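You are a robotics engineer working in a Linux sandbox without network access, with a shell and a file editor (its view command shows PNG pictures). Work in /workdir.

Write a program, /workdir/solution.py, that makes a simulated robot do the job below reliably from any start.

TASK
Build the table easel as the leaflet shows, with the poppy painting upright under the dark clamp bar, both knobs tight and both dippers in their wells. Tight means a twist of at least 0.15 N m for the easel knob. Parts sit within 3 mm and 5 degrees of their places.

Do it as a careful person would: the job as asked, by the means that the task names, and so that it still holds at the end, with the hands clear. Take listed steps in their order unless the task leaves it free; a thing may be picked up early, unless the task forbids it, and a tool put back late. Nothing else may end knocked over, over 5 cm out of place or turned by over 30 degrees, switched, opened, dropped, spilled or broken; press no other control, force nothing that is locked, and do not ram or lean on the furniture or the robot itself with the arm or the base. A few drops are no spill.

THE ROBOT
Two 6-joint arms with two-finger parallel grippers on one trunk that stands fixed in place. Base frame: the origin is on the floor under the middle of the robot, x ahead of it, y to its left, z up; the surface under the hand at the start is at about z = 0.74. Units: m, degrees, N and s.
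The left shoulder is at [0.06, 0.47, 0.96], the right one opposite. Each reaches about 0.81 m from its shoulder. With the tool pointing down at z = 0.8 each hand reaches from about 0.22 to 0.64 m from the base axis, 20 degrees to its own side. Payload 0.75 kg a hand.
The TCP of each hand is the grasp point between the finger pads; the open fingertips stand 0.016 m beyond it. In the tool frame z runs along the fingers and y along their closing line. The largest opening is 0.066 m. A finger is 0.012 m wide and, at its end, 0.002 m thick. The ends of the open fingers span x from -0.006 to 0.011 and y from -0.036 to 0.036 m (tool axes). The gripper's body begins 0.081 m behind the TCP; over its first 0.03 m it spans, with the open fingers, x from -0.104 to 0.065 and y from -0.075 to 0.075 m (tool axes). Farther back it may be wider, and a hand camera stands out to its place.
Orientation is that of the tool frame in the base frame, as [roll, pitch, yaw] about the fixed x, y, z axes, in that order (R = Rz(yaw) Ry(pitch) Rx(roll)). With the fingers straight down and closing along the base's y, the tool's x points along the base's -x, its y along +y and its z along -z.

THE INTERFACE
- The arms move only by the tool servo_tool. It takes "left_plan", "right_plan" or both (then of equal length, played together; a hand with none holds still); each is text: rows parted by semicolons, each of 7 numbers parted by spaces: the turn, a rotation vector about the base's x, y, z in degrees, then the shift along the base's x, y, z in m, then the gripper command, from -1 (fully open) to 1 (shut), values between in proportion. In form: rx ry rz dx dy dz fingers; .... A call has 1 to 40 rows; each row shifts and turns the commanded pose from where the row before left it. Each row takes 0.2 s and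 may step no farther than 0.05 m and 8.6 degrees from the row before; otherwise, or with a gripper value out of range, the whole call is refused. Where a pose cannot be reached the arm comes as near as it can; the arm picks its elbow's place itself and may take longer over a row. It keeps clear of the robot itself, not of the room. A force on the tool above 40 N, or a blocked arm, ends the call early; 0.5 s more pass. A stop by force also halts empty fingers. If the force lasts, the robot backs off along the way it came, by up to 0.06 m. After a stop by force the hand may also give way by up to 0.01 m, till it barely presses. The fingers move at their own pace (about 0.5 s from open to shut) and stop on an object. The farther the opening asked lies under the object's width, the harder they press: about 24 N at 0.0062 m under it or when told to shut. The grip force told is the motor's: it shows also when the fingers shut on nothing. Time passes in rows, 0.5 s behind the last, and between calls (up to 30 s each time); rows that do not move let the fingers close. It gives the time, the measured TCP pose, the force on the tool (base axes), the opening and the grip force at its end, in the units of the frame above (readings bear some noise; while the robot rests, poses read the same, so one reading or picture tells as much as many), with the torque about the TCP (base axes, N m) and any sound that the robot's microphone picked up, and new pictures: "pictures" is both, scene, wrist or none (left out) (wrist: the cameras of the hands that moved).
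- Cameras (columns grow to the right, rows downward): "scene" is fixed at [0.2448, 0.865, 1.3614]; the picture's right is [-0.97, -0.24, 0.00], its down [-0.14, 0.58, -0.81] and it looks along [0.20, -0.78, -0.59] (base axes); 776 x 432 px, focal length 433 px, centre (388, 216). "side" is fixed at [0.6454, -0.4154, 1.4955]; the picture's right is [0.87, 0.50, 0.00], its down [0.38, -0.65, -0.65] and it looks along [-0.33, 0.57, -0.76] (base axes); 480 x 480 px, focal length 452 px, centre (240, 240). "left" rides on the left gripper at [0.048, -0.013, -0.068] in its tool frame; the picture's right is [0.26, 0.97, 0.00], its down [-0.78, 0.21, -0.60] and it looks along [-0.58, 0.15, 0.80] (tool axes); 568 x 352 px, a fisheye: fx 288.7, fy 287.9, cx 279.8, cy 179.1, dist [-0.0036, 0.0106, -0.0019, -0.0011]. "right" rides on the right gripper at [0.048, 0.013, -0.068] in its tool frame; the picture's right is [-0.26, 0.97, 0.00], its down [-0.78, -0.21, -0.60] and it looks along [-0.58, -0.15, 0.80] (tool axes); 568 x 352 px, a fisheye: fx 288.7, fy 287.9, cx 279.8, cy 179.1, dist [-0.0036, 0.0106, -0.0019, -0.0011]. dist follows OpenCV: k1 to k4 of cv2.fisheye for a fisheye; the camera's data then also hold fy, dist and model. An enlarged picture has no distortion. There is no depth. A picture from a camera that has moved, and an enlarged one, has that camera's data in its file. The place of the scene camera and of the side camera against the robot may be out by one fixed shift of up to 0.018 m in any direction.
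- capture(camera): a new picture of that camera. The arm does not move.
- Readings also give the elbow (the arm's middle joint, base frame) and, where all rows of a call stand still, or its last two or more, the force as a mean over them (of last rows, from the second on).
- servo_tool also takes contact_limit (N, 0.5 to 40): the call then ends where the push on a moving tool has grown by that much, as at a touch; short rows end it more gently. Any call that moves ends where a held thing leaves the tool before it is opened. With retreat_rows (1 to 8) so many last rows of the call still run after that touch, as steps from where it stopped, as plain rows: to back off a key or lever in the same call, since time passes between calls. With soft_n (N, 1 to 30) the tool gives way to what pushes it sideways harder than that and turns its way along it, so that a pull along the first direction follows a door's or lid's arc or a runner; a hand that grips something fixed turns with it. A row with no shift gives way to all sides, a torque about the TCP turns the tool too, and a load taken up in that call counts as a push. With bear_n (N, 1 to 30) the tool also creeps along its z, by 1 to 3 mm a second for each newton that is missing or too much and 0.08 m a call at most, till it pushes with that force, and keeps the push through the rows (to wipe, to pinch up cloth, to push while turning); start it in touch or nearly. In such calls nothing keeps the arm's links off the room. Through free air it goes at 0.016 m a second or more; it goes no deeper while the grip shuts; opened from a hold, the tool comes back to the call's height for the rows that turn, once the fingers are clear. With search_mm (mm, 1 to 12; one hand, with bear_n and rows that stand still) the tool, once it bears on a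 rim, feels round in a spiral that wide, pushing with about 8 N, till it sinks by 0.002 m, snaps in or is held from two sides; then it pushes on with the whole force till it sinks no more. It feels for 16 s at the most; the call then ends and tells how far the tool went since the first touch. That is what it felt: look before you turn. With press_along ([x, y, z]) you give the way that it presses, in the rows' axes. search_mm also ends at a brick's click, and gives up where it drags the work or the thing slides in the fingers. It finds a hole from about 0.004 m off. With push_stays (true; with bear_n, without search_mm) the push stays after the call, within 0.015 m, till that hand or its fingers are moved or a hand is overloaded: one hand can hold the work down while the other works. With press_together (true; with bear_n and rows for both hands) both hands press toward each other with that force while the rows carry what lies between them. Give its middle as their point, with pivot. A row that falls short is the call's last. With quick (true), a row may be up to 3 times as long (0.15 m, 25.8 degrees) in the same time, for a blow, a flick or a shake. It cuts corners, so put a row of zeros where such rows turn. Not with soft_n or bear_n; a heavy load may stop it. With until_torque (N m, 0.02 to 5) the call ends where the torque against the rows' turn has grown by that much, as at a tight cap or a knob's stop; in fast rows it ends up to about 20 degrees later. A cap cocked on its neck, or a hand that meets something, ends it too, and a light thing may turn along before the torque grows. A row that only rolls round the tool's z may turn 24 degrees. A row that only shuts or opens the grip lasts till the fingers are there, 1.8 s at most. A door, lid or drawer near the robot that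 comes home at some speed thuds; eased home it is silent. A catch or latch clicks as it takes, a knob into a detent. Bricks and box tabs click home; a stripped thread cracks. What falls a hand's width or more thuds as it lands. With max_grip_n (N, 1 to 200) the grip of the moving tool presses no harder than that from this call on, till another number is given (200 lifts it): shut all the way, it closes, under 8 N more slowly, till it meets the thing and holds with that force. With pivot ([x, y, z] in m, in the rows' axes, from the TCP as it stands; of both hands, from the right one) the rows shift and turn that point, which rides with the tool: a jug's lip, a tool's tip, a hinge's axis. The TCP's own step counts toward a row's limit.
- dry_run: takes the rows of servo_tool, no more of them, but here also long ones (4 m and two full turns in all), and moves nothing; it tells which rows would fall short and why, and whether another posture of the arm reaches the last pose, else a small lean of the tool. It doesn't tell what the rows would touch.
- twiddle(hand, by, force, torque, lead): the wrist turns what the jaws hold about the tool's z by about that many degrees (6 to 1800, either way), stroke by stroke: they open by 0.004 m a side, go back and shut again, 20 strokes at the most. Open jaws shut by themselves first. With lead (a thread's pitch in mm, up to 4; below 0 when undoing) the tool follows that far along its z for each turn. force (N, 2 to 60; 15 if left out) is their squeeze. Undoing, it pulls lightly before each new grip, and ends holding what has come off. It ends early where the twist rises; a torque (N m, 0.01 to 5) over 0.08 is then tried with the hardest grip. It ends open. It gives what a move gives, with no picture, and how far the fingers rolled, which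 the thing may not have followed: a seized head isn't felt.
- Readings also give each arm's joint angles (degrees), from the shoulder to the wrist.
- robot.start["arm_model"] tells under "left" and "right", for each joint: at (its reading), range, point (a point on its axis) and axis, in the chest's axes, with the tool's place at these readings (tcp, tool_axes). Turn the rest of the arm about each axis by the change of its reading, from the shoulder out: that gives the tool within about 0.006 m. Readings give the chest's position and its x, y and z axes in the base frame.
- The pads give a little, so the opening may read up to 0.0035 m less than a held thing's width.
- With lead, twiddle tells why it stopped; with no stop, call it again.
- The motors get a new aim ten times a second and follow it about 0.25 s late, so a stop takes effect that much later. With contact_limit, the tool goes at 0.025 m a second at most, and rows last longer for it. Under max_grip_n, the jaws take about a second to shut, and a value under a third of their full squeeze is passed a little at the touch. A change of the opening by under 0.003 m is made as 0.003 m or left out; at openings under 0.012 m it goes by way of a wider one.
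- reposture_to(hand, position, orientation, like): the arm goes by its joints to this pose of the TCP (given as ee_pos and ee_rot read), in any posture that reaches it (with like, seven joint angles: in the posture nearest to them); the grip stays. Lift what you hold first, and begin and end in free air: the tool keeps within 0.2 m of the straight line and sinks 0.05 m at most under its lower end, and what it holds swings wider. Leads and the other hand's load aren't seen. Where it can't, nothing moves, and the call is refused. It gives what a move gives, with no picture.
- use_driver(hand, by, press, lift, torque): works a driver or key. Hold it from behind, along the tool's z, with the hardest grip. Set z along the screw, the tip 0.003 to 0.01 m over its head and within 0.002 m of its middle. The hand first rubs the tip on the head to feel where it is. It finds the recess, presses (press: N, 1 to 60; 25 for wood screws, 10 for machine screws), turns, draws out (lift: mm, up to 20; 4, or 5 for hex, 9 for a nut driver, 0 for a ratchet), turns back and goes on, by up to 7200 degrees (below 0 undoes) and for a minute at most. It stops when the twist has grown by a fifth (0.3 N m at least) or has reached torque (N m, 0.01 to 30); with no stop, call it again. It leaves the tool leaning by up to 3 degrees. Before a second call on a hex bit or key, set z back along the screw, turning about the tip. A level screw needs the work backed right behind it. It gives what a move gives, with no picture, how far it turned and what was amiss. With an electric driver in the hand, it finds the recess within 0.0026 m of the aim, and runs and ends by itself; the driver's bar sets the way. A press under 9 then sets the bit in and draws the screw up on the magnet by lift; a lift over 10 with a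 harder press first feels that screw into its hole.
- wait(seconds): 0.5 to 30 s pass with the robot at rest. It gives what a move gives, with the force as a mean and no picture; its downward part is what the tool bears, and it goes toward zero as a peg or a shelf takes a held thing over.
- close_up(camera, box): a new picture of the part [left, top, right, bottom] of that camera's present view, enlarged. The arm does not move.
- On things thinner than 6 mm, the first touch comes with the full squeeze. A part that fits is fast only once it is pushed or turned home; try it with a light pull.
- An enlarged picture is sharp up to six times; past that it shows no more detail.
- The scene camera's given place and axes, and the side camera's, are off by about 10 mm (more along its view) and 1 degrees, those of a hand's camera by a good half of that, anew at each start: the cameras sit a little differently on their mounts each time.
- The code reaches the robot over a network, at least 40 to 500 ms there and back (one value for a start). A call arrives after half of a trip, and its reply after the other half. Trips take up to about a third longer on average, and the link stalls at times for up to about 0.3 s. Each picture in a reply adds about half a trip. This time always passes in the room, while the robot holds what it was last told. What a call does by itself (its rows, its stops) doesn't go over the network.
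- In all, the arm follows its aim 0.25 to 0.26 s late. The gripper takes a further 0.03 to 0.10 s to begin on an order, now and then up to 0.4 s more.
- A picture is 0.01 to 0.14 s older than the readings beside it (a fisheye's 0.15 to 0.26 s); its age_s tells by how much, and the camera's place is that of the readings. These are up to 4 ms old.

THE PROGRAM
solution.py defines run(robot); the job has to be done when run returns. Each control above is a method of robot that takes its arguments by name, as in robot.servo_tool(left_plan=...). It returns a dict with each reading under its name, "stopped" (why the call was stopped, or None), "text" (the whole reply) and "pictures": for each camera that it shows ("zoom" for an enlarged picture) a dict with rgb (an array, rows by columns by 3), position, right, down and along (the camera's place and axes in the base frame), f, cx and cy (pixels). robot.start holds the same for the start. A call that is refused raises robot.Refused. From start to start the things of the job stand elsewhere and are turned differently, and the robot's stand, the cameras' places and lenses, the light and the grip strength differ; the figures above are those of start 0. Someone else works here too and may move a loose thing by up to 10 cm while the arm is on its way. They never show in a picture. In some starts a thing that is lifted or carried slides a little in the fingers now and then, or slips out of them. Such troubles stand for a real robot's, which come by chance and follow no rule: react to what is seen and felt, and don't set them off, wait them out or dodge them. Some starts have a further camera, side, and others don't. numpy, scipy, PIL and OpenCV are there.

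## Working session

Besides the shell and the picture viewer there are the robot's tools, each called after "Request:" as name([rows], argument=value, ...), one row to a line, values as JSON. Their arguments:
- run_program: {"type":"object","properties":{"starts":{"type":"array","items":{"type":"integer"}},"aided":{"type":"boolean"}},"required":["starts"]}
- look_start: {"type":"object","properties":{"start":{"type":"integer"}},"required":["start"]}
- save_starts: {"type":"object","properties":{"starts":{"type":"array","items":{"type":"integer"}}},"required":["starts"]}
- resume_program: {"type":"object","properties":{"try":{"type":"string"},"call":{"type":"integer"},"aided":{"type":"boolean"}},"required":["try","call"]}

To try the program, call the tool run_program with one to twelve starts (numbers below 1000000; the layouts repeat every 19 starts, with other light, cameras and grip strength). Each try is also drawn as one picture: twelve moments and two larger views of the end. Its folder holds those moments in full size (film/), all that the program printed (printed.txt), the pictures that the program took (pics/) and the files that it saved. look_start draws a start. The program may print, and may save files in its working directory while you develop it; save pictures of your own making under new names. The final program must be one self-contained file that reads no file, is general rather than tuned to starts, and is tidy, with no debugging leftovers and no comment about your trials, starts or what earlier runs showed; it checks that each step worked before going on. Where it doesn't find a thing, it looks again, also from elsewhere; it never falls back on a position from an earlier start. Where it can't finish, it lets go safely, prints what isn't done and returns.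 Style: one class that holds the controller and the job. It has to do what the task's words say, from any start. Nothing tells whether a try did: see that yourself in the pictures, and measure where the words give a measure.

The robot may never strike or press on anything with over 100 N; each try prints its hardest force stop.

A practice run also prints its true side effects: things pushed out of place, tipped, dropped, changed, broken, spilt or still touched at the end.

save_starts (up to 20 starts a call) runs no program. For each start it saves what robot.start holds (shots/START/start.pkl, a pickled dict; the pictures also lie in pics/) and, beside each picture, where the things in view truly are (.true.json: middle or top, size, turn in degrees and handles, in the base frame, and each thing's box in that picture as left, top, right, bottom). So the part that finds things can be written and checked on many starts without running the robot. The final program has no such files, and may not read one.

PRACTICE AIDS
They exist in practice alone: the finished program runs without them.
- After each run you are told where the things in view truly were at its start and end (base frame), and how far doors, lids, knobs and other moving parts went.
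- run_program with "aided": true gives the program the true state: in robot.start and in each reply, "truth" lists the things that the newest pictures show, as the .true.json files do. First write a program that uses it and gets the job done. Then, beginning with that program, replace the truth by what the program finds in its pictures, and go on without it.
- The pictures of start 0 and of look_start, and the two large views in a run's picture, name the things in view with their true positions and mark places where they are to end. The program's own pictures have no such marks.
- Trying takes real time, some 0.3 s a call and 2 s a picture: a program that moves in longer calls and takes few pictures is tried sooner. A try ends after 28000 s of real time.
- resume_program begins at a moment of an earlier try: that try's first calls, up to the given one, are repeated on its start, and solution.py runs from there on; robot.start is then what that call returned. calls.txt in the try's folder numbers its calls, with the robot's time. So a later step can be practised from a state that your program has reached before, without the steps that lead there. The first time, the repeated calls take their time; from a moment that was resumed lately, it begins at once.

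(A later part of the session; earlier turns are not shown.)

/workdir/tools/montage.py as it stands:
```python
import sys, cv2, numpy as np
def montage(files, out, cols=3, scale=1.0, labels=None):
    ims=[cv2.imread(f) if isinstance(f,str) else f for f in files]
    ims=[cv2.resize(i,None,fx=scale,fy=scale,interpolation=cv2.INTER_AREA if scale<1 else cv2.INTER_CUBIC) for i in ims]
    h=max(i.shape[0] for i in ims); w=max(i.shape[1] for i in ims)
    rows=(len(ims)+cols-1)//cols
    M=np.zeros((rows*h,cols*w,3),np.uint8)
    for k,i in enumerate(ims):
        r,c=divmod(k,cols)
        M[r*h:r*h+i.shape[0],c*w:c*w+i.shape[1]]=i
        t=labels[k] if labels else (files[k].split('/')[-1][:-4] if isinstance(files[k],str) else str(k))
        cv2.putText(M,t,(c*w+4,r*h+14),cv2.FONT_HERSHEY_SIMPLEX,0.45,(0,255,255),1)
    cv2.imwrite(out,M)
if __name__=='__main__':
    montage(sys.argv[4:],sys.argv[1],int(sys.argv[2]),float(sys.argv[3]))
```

```bash
mkdir -p /workdir/dev && cd /workdir && cat > dev/kin.py <<'E'
import numpy as np, cv2
from scipy.spatial.transform import Rotation as Rot
D=np.pi/180
def unit(v):
    v=np.asarray(v,float); return v/np.linalg.norm(v)
def rot(v): return cv2.Rodrigues(np.asarray(v,float))[0]
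def rvec(R): return Rot.from_matrix(R).as_rotvec()
def rx(a): c,s=np.cos(a*D),np.sin(a*D); return np.array([[1,0,0],[0,c,-s],[0,s,c]])
def ry(a): c,s=np.cos(a*D),np.sin(a*D); return np.array([[c,0,s],[0,1,0],[-s,0,c]])
def rz(a): c,s=np.cos(a*D),np.sin(a*D); return np.array([[c,-s,0],[s,c,0],[0,0,1]])
def pose(R=None,p=(0,0,0)):
    T=np.eye(4)
    if R is not None: T[:3,:3]=R
    T[:3,3]=p; return T
def inv(T): return pose(T[:3,:3].T,-T[:3,:3].T@T[:3,3])
def apply(T,P): return np.asarray(P)@T[:3,:3].T+T[:3,3]
SIGN={'right':1,'left':-1}
SH={'right':np.array([.06,-.47,.96]),'left':np.array([.06,.47,.96])}
LO=np.array([-175,-104,2,-175,-105,-175.]);HI=np.array([175,70,178,175,126,175.])
L1=np.hypot(.06,.3);L2=.3;L3=.1997;A1=np.degrees(np.arctan2(.06,.3))
def fk(h,q):
    s=SIGN[h]; R=rz(s*q[0])
    e=SH[h]+R@ry(q[1])@[.06,0,.3]
    F=R@ry(q[1]+q[2]); w=e+F[:,2]*L2
    T=F@rz(s*q[3])@ry(q[4])@rz(s*q[5])
    return pose(T,w+T[:,2]*L3)
def ik(h,T):
    s=SIGN[h]; w=T[:3,3]-T[:3,2]*L3-SH[h]
    d=np.linalg.norm(w)
    c=(d*d-L1*L1-L2*L2)/(2*L1*L2)
    if abs(c)>1: return []
    bend=np.degrees(np.arccos(c)); az=np.degrees(np.arctan2(w[1],w[0]))
    up=np.degrees(np.arctan2(np.hypot(w[0],w[1]),w[2])-np.arctan2(L2*np.sin(bend*D),L1+L2*c))
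    q2=up-A1; q3=bend+A1
    W=(rz(az)@ry(q2+q3)).T@T[:3,:3]
    out=[]
    for f in (1,-1):
        q5=f*np.degrees(np.arccos(np.clip(W[2,2],-1,1)))
        q4=np.degrees(np.arctan2(f*W[1,2],f*W[0,2])); q6=np.degrees(np.arctan2(f*W[2,1],-f*W[2,0]))
        q=np.array([s*az,q2,q3,s*q4,q5,s*q6])
        if np.all(q>=LO) and np.all(q<=HI): out.append(q)
    return out
def reading(r,h): return pose(Rot.from_euler('xyz',r[h+'_ee_rot'],degrees=True).as_matrix(),r[h+'_ee_pos'])
def joints(r,h): return np.delete(np.array(r[h+'_joint angles'],float),2)
def campose(p): return pose(np.c_[p['right'],p['down'],p['along']],p['position'])
def project(p,P,T=None):
    Q=apply(inv(campose(p) if T is None else T),P); Q=np.atleast_2d(Q)
    if p.get('model')=='fisheye':
        r=np.hypot(Q[:,0],Q[:,1])+1e-12; th=np.arctan2(r,Q[:,2]); k=p['dist']
        td=th*(1+k[0]*th**2+k[1]*th**4+k[2]*th**6+k[3]*th**8)
        return np.c_[p['cx']+p['f']*td*Q[:,0]/r,p['cy']+p['fy']*td*Q[:,1]/r]
    return np.c_[p['cx']+p['f']*Q[:,0]/Q[:,2],p['cy']+p['f']*Q[:,1]/Q[:,2]]
E
cat > dev/bot.py <<'E'
import pickle
from kin import *
from PIL import Image
class Bot:
    def __init__(s,robot):
        s.r=robot; s.last=robot.start; s.n=0
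        s.cmd={h:reading(s.last,h) for h in SIGN}; s.g={h:-1 for h in SIGN}
        s.cams=dict(robot.start['pictures'])
        s.mount={h:inv(s.cmd[h])@campose(s.cams[h]) for h in SIGN}
    def rows(s,h,Ts,**kw):
        for i in range(0,len(Ts),40):
            rows=[]
            for T in Ts[i:i+40]:
                C=s.cmd[h]; rows.append(' '.join('%.6f'%x for x in [*(rvec(T[:3,:3]@C[:3,:3].T)/D),*(T[:3,3]-C[:3,3]),s.g[h]])); s.cmd[h]=T
            s.last=s.r.servo_tool(**{h+'_plan':';'.join(rows)},**kw)
            if s.last['stopped']: print('stopped',s.last['stopped']); break
        return s.last
    def line(s,h,T,step=.03,ang=7,**kw):
        C=s.cmd[h]; w=rvec(T[:3,:3]@C[:3,:3].T); d=T[:3,3]-C[:3,3]
        n=max(1,int(np.ceil(max(np.linalg.norm(d)/step,np.linalg.norm(w)/D/ang))))
        return s.rows(h,[pose(rot(w*k/n)@C[:3,:3],C[:3,3]+d*k/n) for k in range(1,n+1)],**kw)
    def jmove(s,h,q):
        q0=min(ik(h,s.cmd[h]),key=lambda a:np.abs(a-joints(s.last,h)).sum())
        Ts=[];C=s.cmd[h];prev=C
        for t in np.linspace(0,1,400)[1:]:
            T=fk(h,q0+(q-q0)*t)
            if np.linalg.norm(T[:3,3]-C[:3,3])>.035 or np.linalg.norm(rvec(T[:3,:3]@C[:3,:3].T))>7.5*D: Ts.append(prev);C=prev
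            prev=T
        Ts.append(prev)
        return s.rows(h,Ts)
    def grip(s,h,g):
        s.g[h]=g; return s.rows(h,[s.cmd[h]]*2)
    def zoom(s,cam,P,name,margin=1.1):
        c=s.cams[cam]
        T=reading(s.last,cam)@s.mount[cam] if cam in SIGN else None
        uv=project(c,P,T); H,W=c['rgb'].shape[:2]
        m=(uv.max(0)+uv.min(0))/2; e=(uv.max(0)-uv.min(0))/2*margin+6
        b=[int(max(0,m[0]-e[0])),int(max(0,m[1]-e[1])),int(min(W,m[0]+e[0])),int(min(H,m[1]+e[1]))]
        if b[2]-b[0]<10 or b[3]-b[1]<10: return
        r=s.r.close_up(camera=cam,box=b); p=r['pictures']['zoom']; return s.save(p,cam,name)
    def shot(s,cam,name):
        return s.save(s.r.capture(camera=cam)['pictures'][cam],cam,name)
    def save(s,p,cam,name):
        s.n+=1
        p=dict(p); p['cam']=cam; p['state']={k:v for k,v in s.last.items() if k not in('pictures','text','arm_model')}
        pickle.dump(p,open('%03d_%s_%s.pkl'%(s.n,cam,name),'wb')); Image.fromarray(p['rgb']).save('%03d_%s_%s.png'%(s.n,cam,name)); return p
    def view_q(s,h,eye,target,minz=.86):
        best=None; z=unit(np.subtract(target,eye)); x=unit(np.cross(z,[0.3,0.1,1])); R=np.c_[x,np.cross(z,x),z]
        qc=joints(s.last,h)
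        for a in range(0,360,10):
            T=pose(R@rz(a),eye)@inv(s.mount[h])
            pts=apply(T,[[x,y,zz] for x in(-.104,.065) for y in(-.075,.075) for zz in(-.081,-.15)]+[[0,.036,.016],[0,-.036,.016]])
            if pts[:,2].min()<minz: continue
            for q in ik(h,T):
                if q[4]<15 or q[2]<25: continue
                c=np.abs(q-qc).sum()+abs(q[3])
                if best is None or c<best[0]: best=(c,q)
        return best and best[1]
E
cat > solution.py <<'E'
import sys; sys.path.insert(0,'/workdir/dev')
from bot import *
def ball(c,r): return np.array(c)+r*np.r_[np.eye(3),-np.eye(3)]
def run(robot):
    b=Bot(robot)
    for h in SIGN:
        print(h,np.round(b.mount[h],4), np.round(fk(h,joints(b.last,h))-reading(b.last,h),4))
        for cam in ['scene','side']:
            b.zoom(cam,ball(apply(b.cmd[h],[-.01,0,-.08]),.11),'grip'+h)
    T={t['name']+str(i):t for i,t in enumerate(robot.start['truth'])}
    def get(n): return [np.array(t['centre']) for k,t in T.items() if n in k]
    base=get('base')[0]; clamp=get('clamp')[0]; ledge=get('ledge')[0]; head=get('head')[0]; post=get('post'); pa=get('poppy')[0]
    home={h:joints(b.last,h) for h in SIGN}
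    def visit(h,eye,tg,zs,minz=.84):
        q=b.view_q(h,eye,tg,minz)
        if q is None: print('no view',h,eye); return
        b.jmove(h,q); b.rows(h,[b.cmd[h]]*3); print(np.round(q),b.last[h+'_joint angles'])
        b.shot(h,'full')
        for n,c,r in zs: b.zoom(h,ball(c,r),n)
    for eye in [base+[-.12,0,.24],base+[-.05,.17,.2],base+[-.2,.1,.18]]:
        visit('left',eye,base,[('base',base,.12),('sockL',base+[.01,.075,.02],.04),('sockR',base+[.02,-.075,.02],.04),('wells',base+[-.07,0,0],.07)])
    for eye in [head+[-.05,.05,.22],head+[-.05,.2,.18]]:
        visit('left',eye,head+[0,.04,0],[('posts',head+[0,.05,0],.14),('tips',post[1]+[.11,0,0],.04),('feet',post[1]+[-.12,0,0],.035),('head',head+[.07,0,0],.035),('knob',get('knob')[0],.03)])
    b.jmove('left',home['left'])
    for eye in [ledge+[-.03,0,.26],ledge+[0,-.25,.17],clamp+[-.03,-.27,.15],ledge+[-.17,-.1,.18]]:
        visit('right',eye,(ledge+clamp)/2,[('ledge',ledge,.12),('clamp',clamp,.1),('ledgeend',ledge+[0,-.085,0],.04),('clampend',clamp+[0,-.075,0],.04),('dipper',get('dipper')[1],.035),('paint',pa,.11)],.8)
E
```

```text
(no output)
```

Request:
run_program(starts=[11], aided=true)

```text
start 11: the program ran to its end; ended at 50 s after 78 calls; force stops 0; side effects: none; picture: runs/005_start11/film.png
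truly, at the start (base frame, m): easel base middle [0.45, 0.095, 0.773], turned -92.0 degrees; easel post middle [0.389, 0.451, 0.773], turned -85.0 degrees; water dipper middle [0.289, -0.127, 0.769], turned -85.0 degrees; easel post middle [0.394, 0.401, 0.773], turned -85.0 degrees; water dipper middle [0.297, -0.217, 0.769], turned -85.0 degrees; easel ledge middle [0.366, -0.165, 0.776], turned -85.0 degrees; poppy painting middle [0.542, -0.15, 0.824], turned -85.0 degrees; easel clamp bar middle [0.444, -0.159, 0.771], turned -85.0 degrees; easel head rail middle [0.399, 0.342, 0.772], turned 5.0 degrees; easel knob middle [0.41, 0.272, 0.758], turned 39.0 degrees; easel knob middle [0.519, 0.3, 0.758], turned -159.0 degrees; easel parts board middle [0.408, -0.162, 0.759], turned -85.0 degrees; easel parts board middle [0.397, 0.361, 0.752], turned -85.0 degrees
truly, at the end (base frame, m): easel base middle [0.45, 0.095, 0.773], turned -92.0 degrees; easel post middle [0.389, 0.451, 0.773], turned -85.0 degrees; water dipper middle [0.289, -0.127, 0.769], turned -85.0 degrees; easel post middle [0.394, 0.401, 0.773], turned -85.0 degrees; water dipper middle [0.297, -0.217, 0.769], turned -85.0 degrees; easel ledge middle [0.366, -0.165, 0.776], turned -85.0 degrees; poppy painting middle [0.542, -0.15, 0.824], turned -85.0 degrees; easel clamp bar middle [0.444, -0.159, 0.771], turned -85.0 degrees; easel head rail middle [0.399, 0.342, 0.772], turned 5.0 degrees; easel knob middle [0.41, 0.272, 0.758], turned 39.0 degrees; easel knob middle [0.519, 0.3, 0.758], turned -159.0 degrees; easel parts board middle [0.408, -0.162, 0.759], turned -85.0 degrees; easel parts board middle [0.397, 0.361, 0.752], turned -85.0 degrees; red painting shirt middle [0.562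, -0.437, 0.762], its own corners (two of the hem, then the upper outer ends) [[0.542, -0.479, 0.741], [0.576, -0.444, 0.762], [0.495, -0.521, 0.743], [0.636, -0.469, 0.741]], the middle of its top edge [0.484, -0.337, 0.744], 24% lying open
right [[-2.588e-01 -7.758e-01 -5.755e-01  4.780e-02]
 [ 9.659e-01 -2.076e-01 -1.546e-01  1.290e-02]
 [ 5.000e-04 -5.960e-01  8.030e-01 -6.670e-02]
 [ 0.000e+00  0.000e+00  0.000e+00  1.000e+00]] [[ 0.      0.0004 -0.0014  0.0003]
 [ 0.0004 -0.     -0.0007  0.0003]
 [ 0.0014 -0.0007  0.     -0.0006]
 [ 0.      0.      0.      0.    ]]
left [[ 2.544e-01 -7.767e-01 -5.762e-01  4.750e-02]
 [ 9.671e-01  2.038e-01  1.523e-01 -1.220e-02]
 [-9.000e-04 -5.960e-01  8.030e-01 -6.750e-02]
 [ 0.000e+00  0.000e+00  0.000e+00  1.000e+00]] [[ 0.     -0.     -0.0011  0.0002]
 [-0.      0.     -0.0004 -0.0006]
 [ 0.0011 -0.0004  0.      0.0003]
 [ 0.      0.      0.      0.    ]]
[47. 30. 71. 10. 82. 37.] [46.5, 28.6, 0.0, 73.0, 10.4, 82.0, 37.1]
[ 29.  23.  88.  17.  74. -45.] [28.6, 25.2, 0.0, 88.0, 17.3, 75.2, -44.8]
[ 50.   4. 119.   2.  40.  17.] [49.7, 4.8, 0.0, 119.4, 3.1, 39.7, 16.0]
[ 15.  14. 104.   0.  85. -13.] [14.7, 13.9, 0.0, 104.0, 0.8, 85.7, -13.4]
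[-15.  18. 107.  18.  85. -65.] [-15.6, 17.4, 0.0, 107.0, 18.8, 86.2, -65.1]
[40. 27. 75. 14. 96. 22.] [39.4, 25.8, 0.0, 74.7, 14.0, 95.6, 22.4]
[ -2.  26. 104.  41.  91. -55.] [-2.0, 26.3, 0.0, 104.2, 42.1, 92.7, -54.0]
[  1.  32.  93.  33.  93. -75.] [0.4, 31.7, 0.0, 92.2, 33.8, 94.7, -73.9]
[ 42. -14. 142.  26.  31.   5.] [40.6, -14.2, 0.0, 141.2, 26.6, 32.8, 3.3]
```

```bash
cd /workdir/runs/005_start11 && ls *.png | tr '\n' ' '; python3 ../../tools/montage.py ../../view/a.png 2 1.0 00[1-4]*png; python3 ../../tools/montage.py ../../view/b.png 4 0.7 0*_left_base.png 0*_left_sockL.png 0*tips.png 0*feet.png 0*knob.png
```

```text
001_scene_gripright.png 002_side_gripright.png 003_scene_gripleft.png 004_side_gripleft.png 005_left_full.png 006_left_base.png 007_left_sockL.png 008_left_sockR.png 009_left_wells.png 010_left_full.png 011_left_base.png 012_left_sockL.png 013_left_sockR.png 014_left_wells.png 015_left_full.png 016_left_base.png 017_left_sockL.png 018_left_sockR.png 019_left_wells.png 020_left_full.png 021_left_posts.png 022_left_tips.png 023_left_feet.png 024_left_head.png 025_left_knob.png 026_left_full.png 027_left_posts.png 028_left_tips.png 029_left_feet.png 030_left_head.png 031_left_knob.png 032_right_full.png 033_right_ledge.png 034_right_clamp.png 035_right_ledgeend.png 036_right_clampend.png 037_right_dipper.png 038_right_paint.png 039_right_full.png 040_right_ledge.png 041_right_clamp.png 042_right_ledgeend.png 043_right_clampend.png 044_right_dipper.png 045_right_paint.png 046_right_full.png 047_right_ledge.png 048_right_clamp.png 049_right_ledgeend.png 050_right_clampend.png 051_right_dipper.png 052_right_paint.png 053_right_full.png 054_right_ledge.png 055_right_clamp.png 056_right_ledgeend.png 057_right_clampend.png 058_right_dipper.png 059_right_paint.png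 film.png 
```

View /workdir/view/a.png

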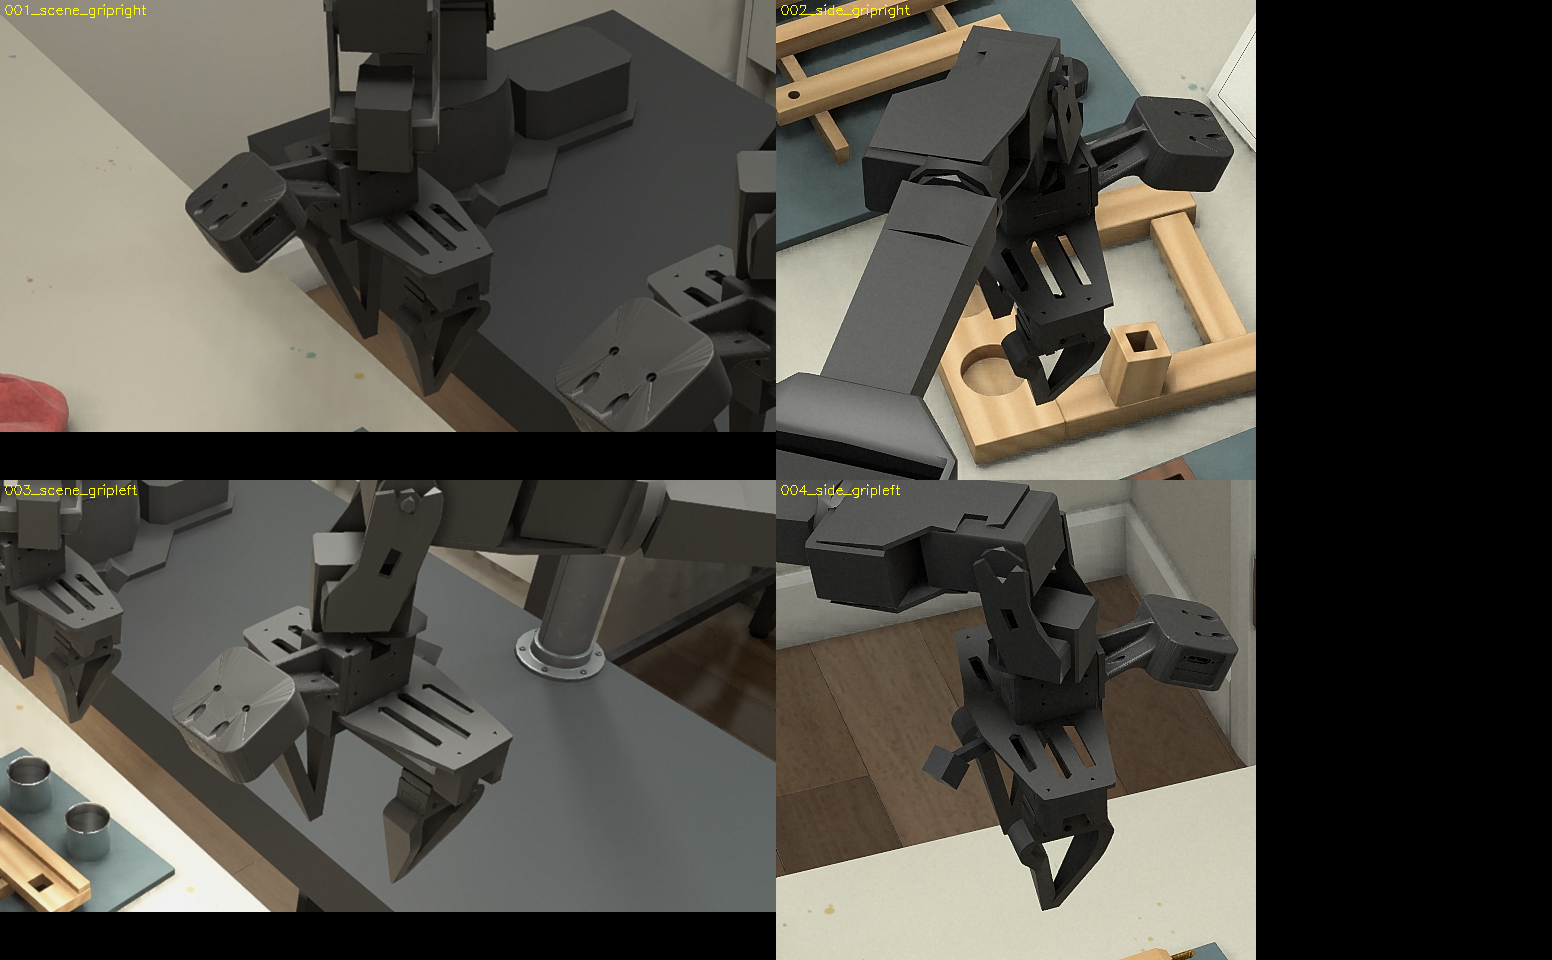

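View /workdir/view/b.png

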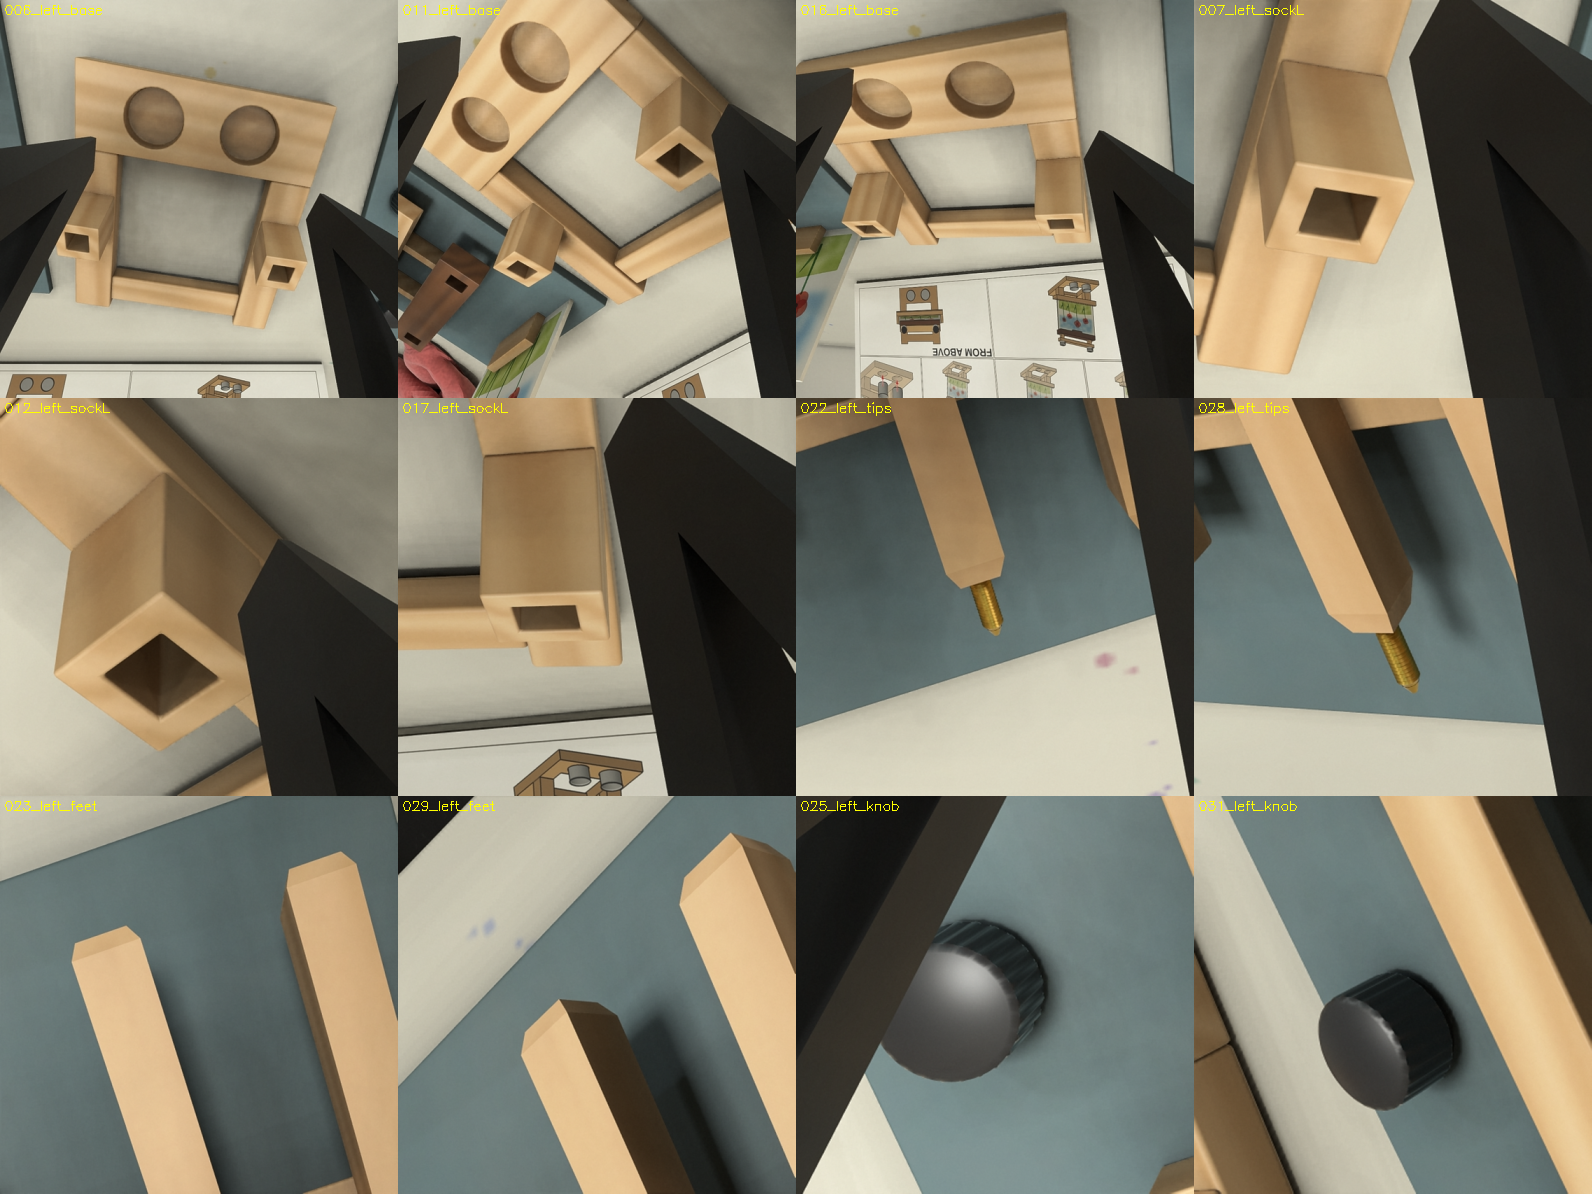

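```bash
cd /workdir/runs/005_start11 && python3 ../../tools/montage.py ../../view/b.png 4 0.7 033*.png 035*.png 036*png 041*png 042*png 043*png 048*png 050*png 054*png 055*png 037*png 059*png
```

```text
(no output)
```

View /workdir/view/b.png

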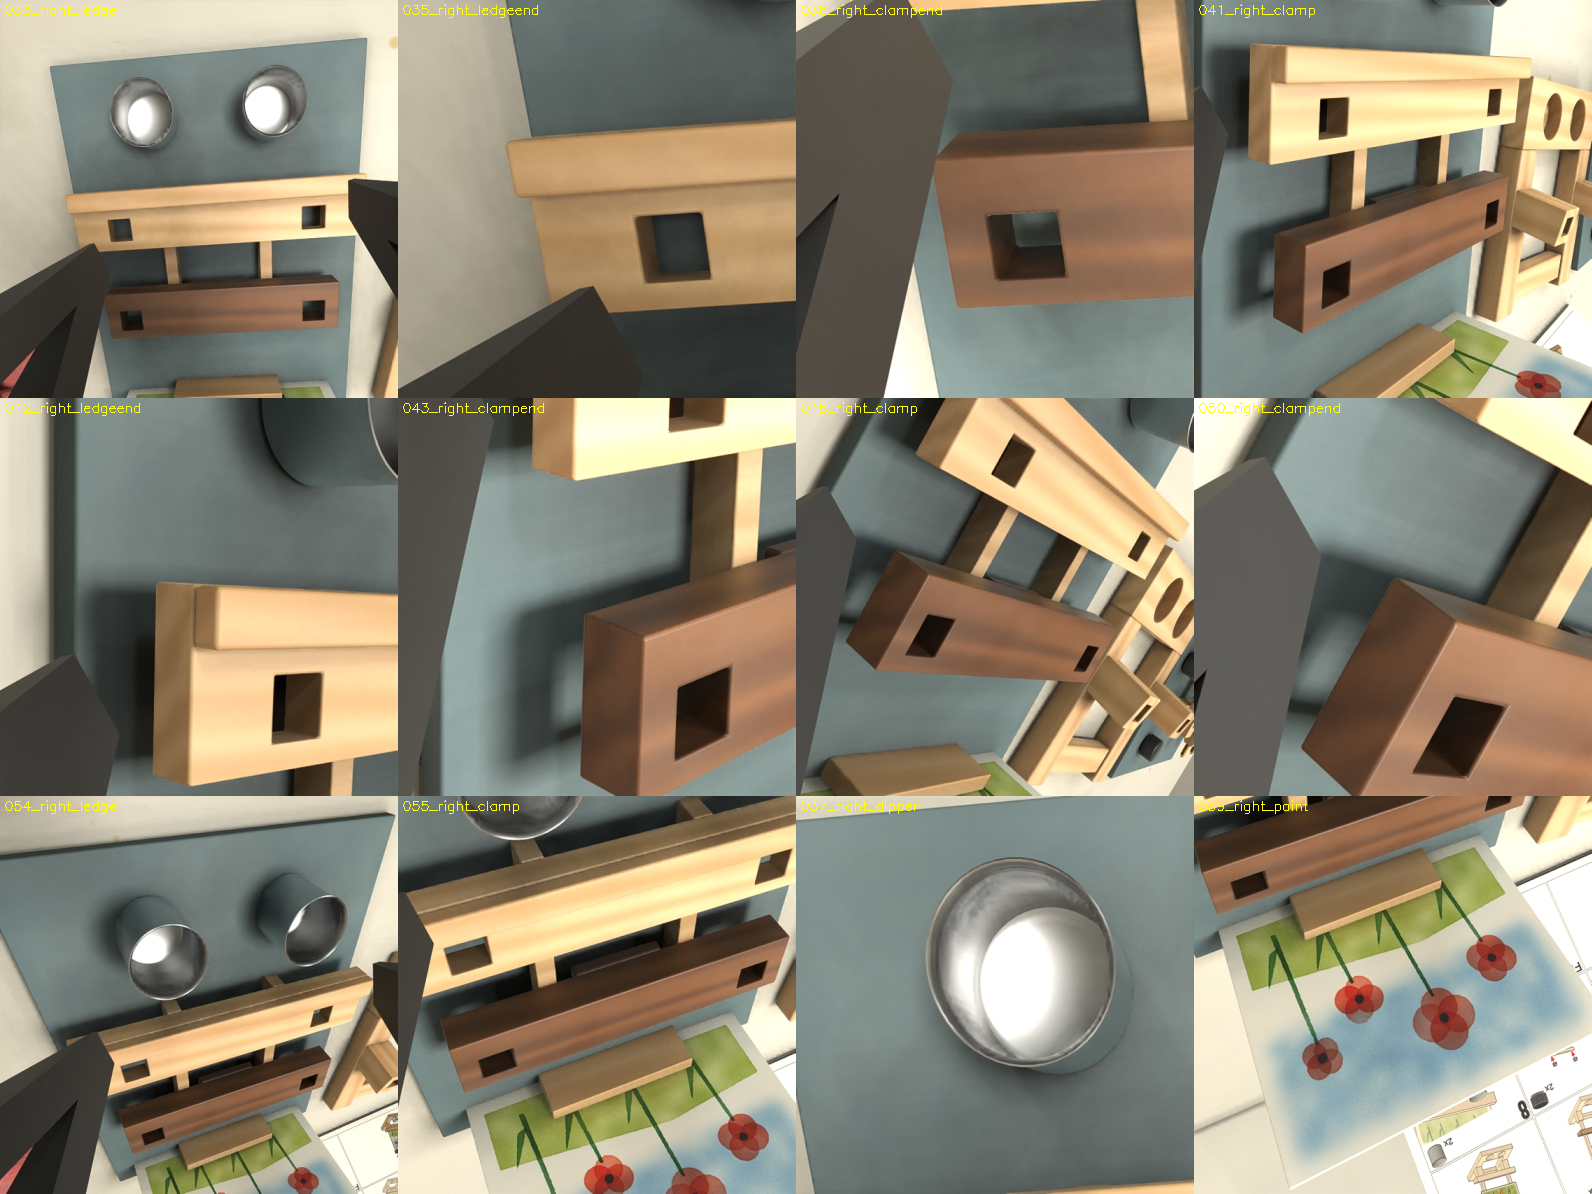

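```bash
cd /workdir && cat > dev/lab.py <<'E'
import pickle,sys,cv2,numpy as np
sys.path.insert(0,'/workdir/dev')
from kin import *
def load(f): return pickle.load(open(f,'rb'))
def grid(p,out,scale=2,crop=None):
    im=cv2.cvtColor(p['rgb'],cv2.COLOR_RGB2BGR)
    im=cv2.resize(im,None,fx=scale,fy=scale,interpolation=cv2.INTER_CUBIC)
    cv2.imwrite(out,im)
def backz(p,uv,z,T=None):
    T=campose(p) if T is None else T
    d=T[:3,:3]@np.array([(uv[0]-p['cx'])/p['f'],(uv[1]-p['cy'])/p['f'],1.])
    return T[:3,3]+d*(z-T[2,3])/d[2]
def topview(p,z,T0,half,mm=4,T=None):
    n=int(2*half*1000*mm); g=(np.arange(n)-n/2+.5)/1000/mm
    X,Y=np.meshgrid(g,-g); P=apply(T0,np.c_[X.ravel(),Y.ravel(),np.full(X.size,z)])
    uv=project(p,P,T).astype(np.float32).reshape(n,n,2)-.5
    im=cv2.remap(cv2.cvtColor(p['rgb'],cv2.COLOR_RGB2BGR),uv[...,0],uv[...,1],cv2.INTER_CUBIC)
    for k in range(-int(half*100),int(half*100)+1):
        c=int(n/2+k*10*mm)
        o=im.copy(); cv2.line(o,(c,0),(c,n),(255,0,0),1); cv2.line(o,(0,c),(n,c),(255,0,0),1); im=cv2.addWeighted(o,.5 if k%5==0 else .2,im,.5 if k%5==0 else .8,0)
        if k%2==0: cv2.putText(im,str(k*10),(c+1,10),0,.35,(0,0,255),1); cv2.putText(im,str(-k*10),(0,c-1),0,.35,(0,0,255),1)
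    return im
E
python3 - <<'E'
import sys; sys.path.insert(0,'dev')
from lab import *
p=load('runs/005_start11/006_left_base.pkl')
# four corners by eye (pixels of the 0.7 montage): plank front corners, rail back outer corners
uv=np.array([[77,57],[335,105],[264,327],[76,304]])/0.7
P=np.array([[.091,-.105,.018],[-.091,-.105,.018],[-.09,.105,.018],[.09,.105,.018]])
K=np.array([[p['f'],0,p['cx']],[0,p['f'],p['cy']],[0,0,1]])
ok,r,t=cv2.solvePnP(P,uv,K,None,flags=cv2.SOLVEPNP_IPPE)
T=inv(pose(rot(r),t.ravel()))
print(np.round(T,3)); print(np.round(inv(pose(rz(-92),[.45,.095,.74]))@campose(p),3)); print(project(p,P,T)-uv)
a=topview(p,.018,np.eye(4),.115,3.4,T); b=topview(p,.063,np.eye(4),.115,3.4,T)
cv2.imwrite('view/a.png',np.hstack([a,b]))
E
python3 tools/montage.py view/b.png 3 0.7 runs/004_start0/pics/05[124]*.png
```

```text
[[ 0.998  0.044 -0.049  0.03 ]
 [ 0.001  0.734  0.679 -0.184]
 [ 0.066 -0.678  0.732 -0.198]
 [ 0.     0.     0.     1.   ]]
[[-0.985 -0.172 -0.021  0.001]
 [-0.164  0.88   0.446 -0.124]
 [-0.058  0.442 -0.895  0.274]
 [ 0.     0.     0.     1.   ]]
[[ 368.02220698   39.61807044]
 [-423.2851057   -38.75493725]
 [-223.47620113  -58.02662992]
 [ 295.67973954  -11.9504445 ]]
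```

View /workdir/view/a.png

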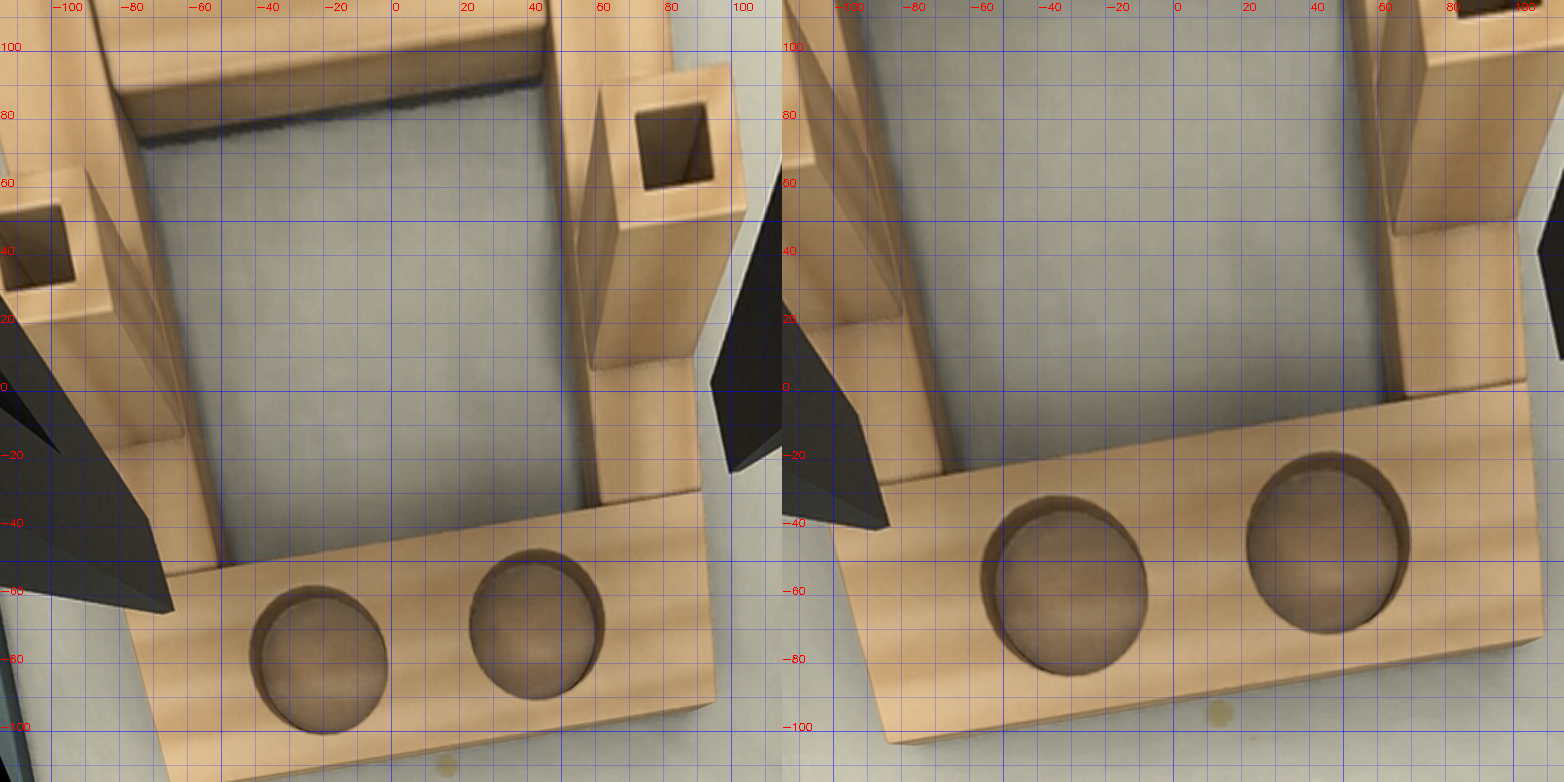

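View /workdir/view/b.png

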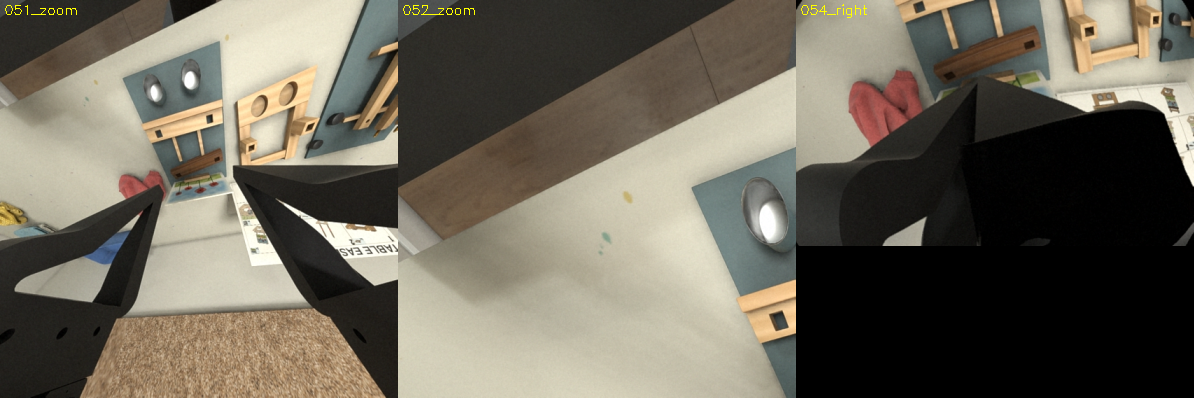

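```bash
cd /workdir && python3 - <<'E'
import sys; sys.path.insert(0,'dev')
from lab import *
def pnp(p,uv,P):
    K=np.array([[p['f'],0,p['cx']],[0,p['f'],p['cy']],[0,0,1]])
    ok,r,t=cv2.solvePnP(np.array(P,float),np.array(uv,float),K,None,flags=cv2.SOLVEPNP_SQPNP)
    T=inv(pose(rot(r),t.ravel())); print(np.round(project(p,P,T)-uv,1).ravel()); return T
p=load('runs/005_start11/006_left_base.pkl')
uv=np.array([[77,57],[335,105],[264,327],[76,304]])/0.7
T=pnp(p,uv,[[.091,-.105,.018],[-.091,-.105,.018],[-.09,.105,.018],[.09,.105,.018]])
print(np.round(T,3))
a=topview(p,.018,np.eye(4),.115,3.4,T)
p=load('runs/005_start11/033_right_ledge.pkl')
uv=np.array([[50,66],[367,38]])/0.7
B=pose(rz(-85),[.408,-.162,.74])
b=topview(p,.039,B,.17,2.3)
b=cv2.resize(b,a.shape[:2])
cv2.imwrite('view/a.png',np.hstack([a,b]))
E
```

```text
[-0.1 -0.6 -0.1  0.1 -0.4  0.1  0.6  0.3]
[[-0.985 -0.145 -0.094  0.009]
 [-0.172  0.885  0.432 -0.119]
 [ 0.02   0.442 -0.897  0.28 ]
 [ 0.     0.     0.     1.   ]]
```

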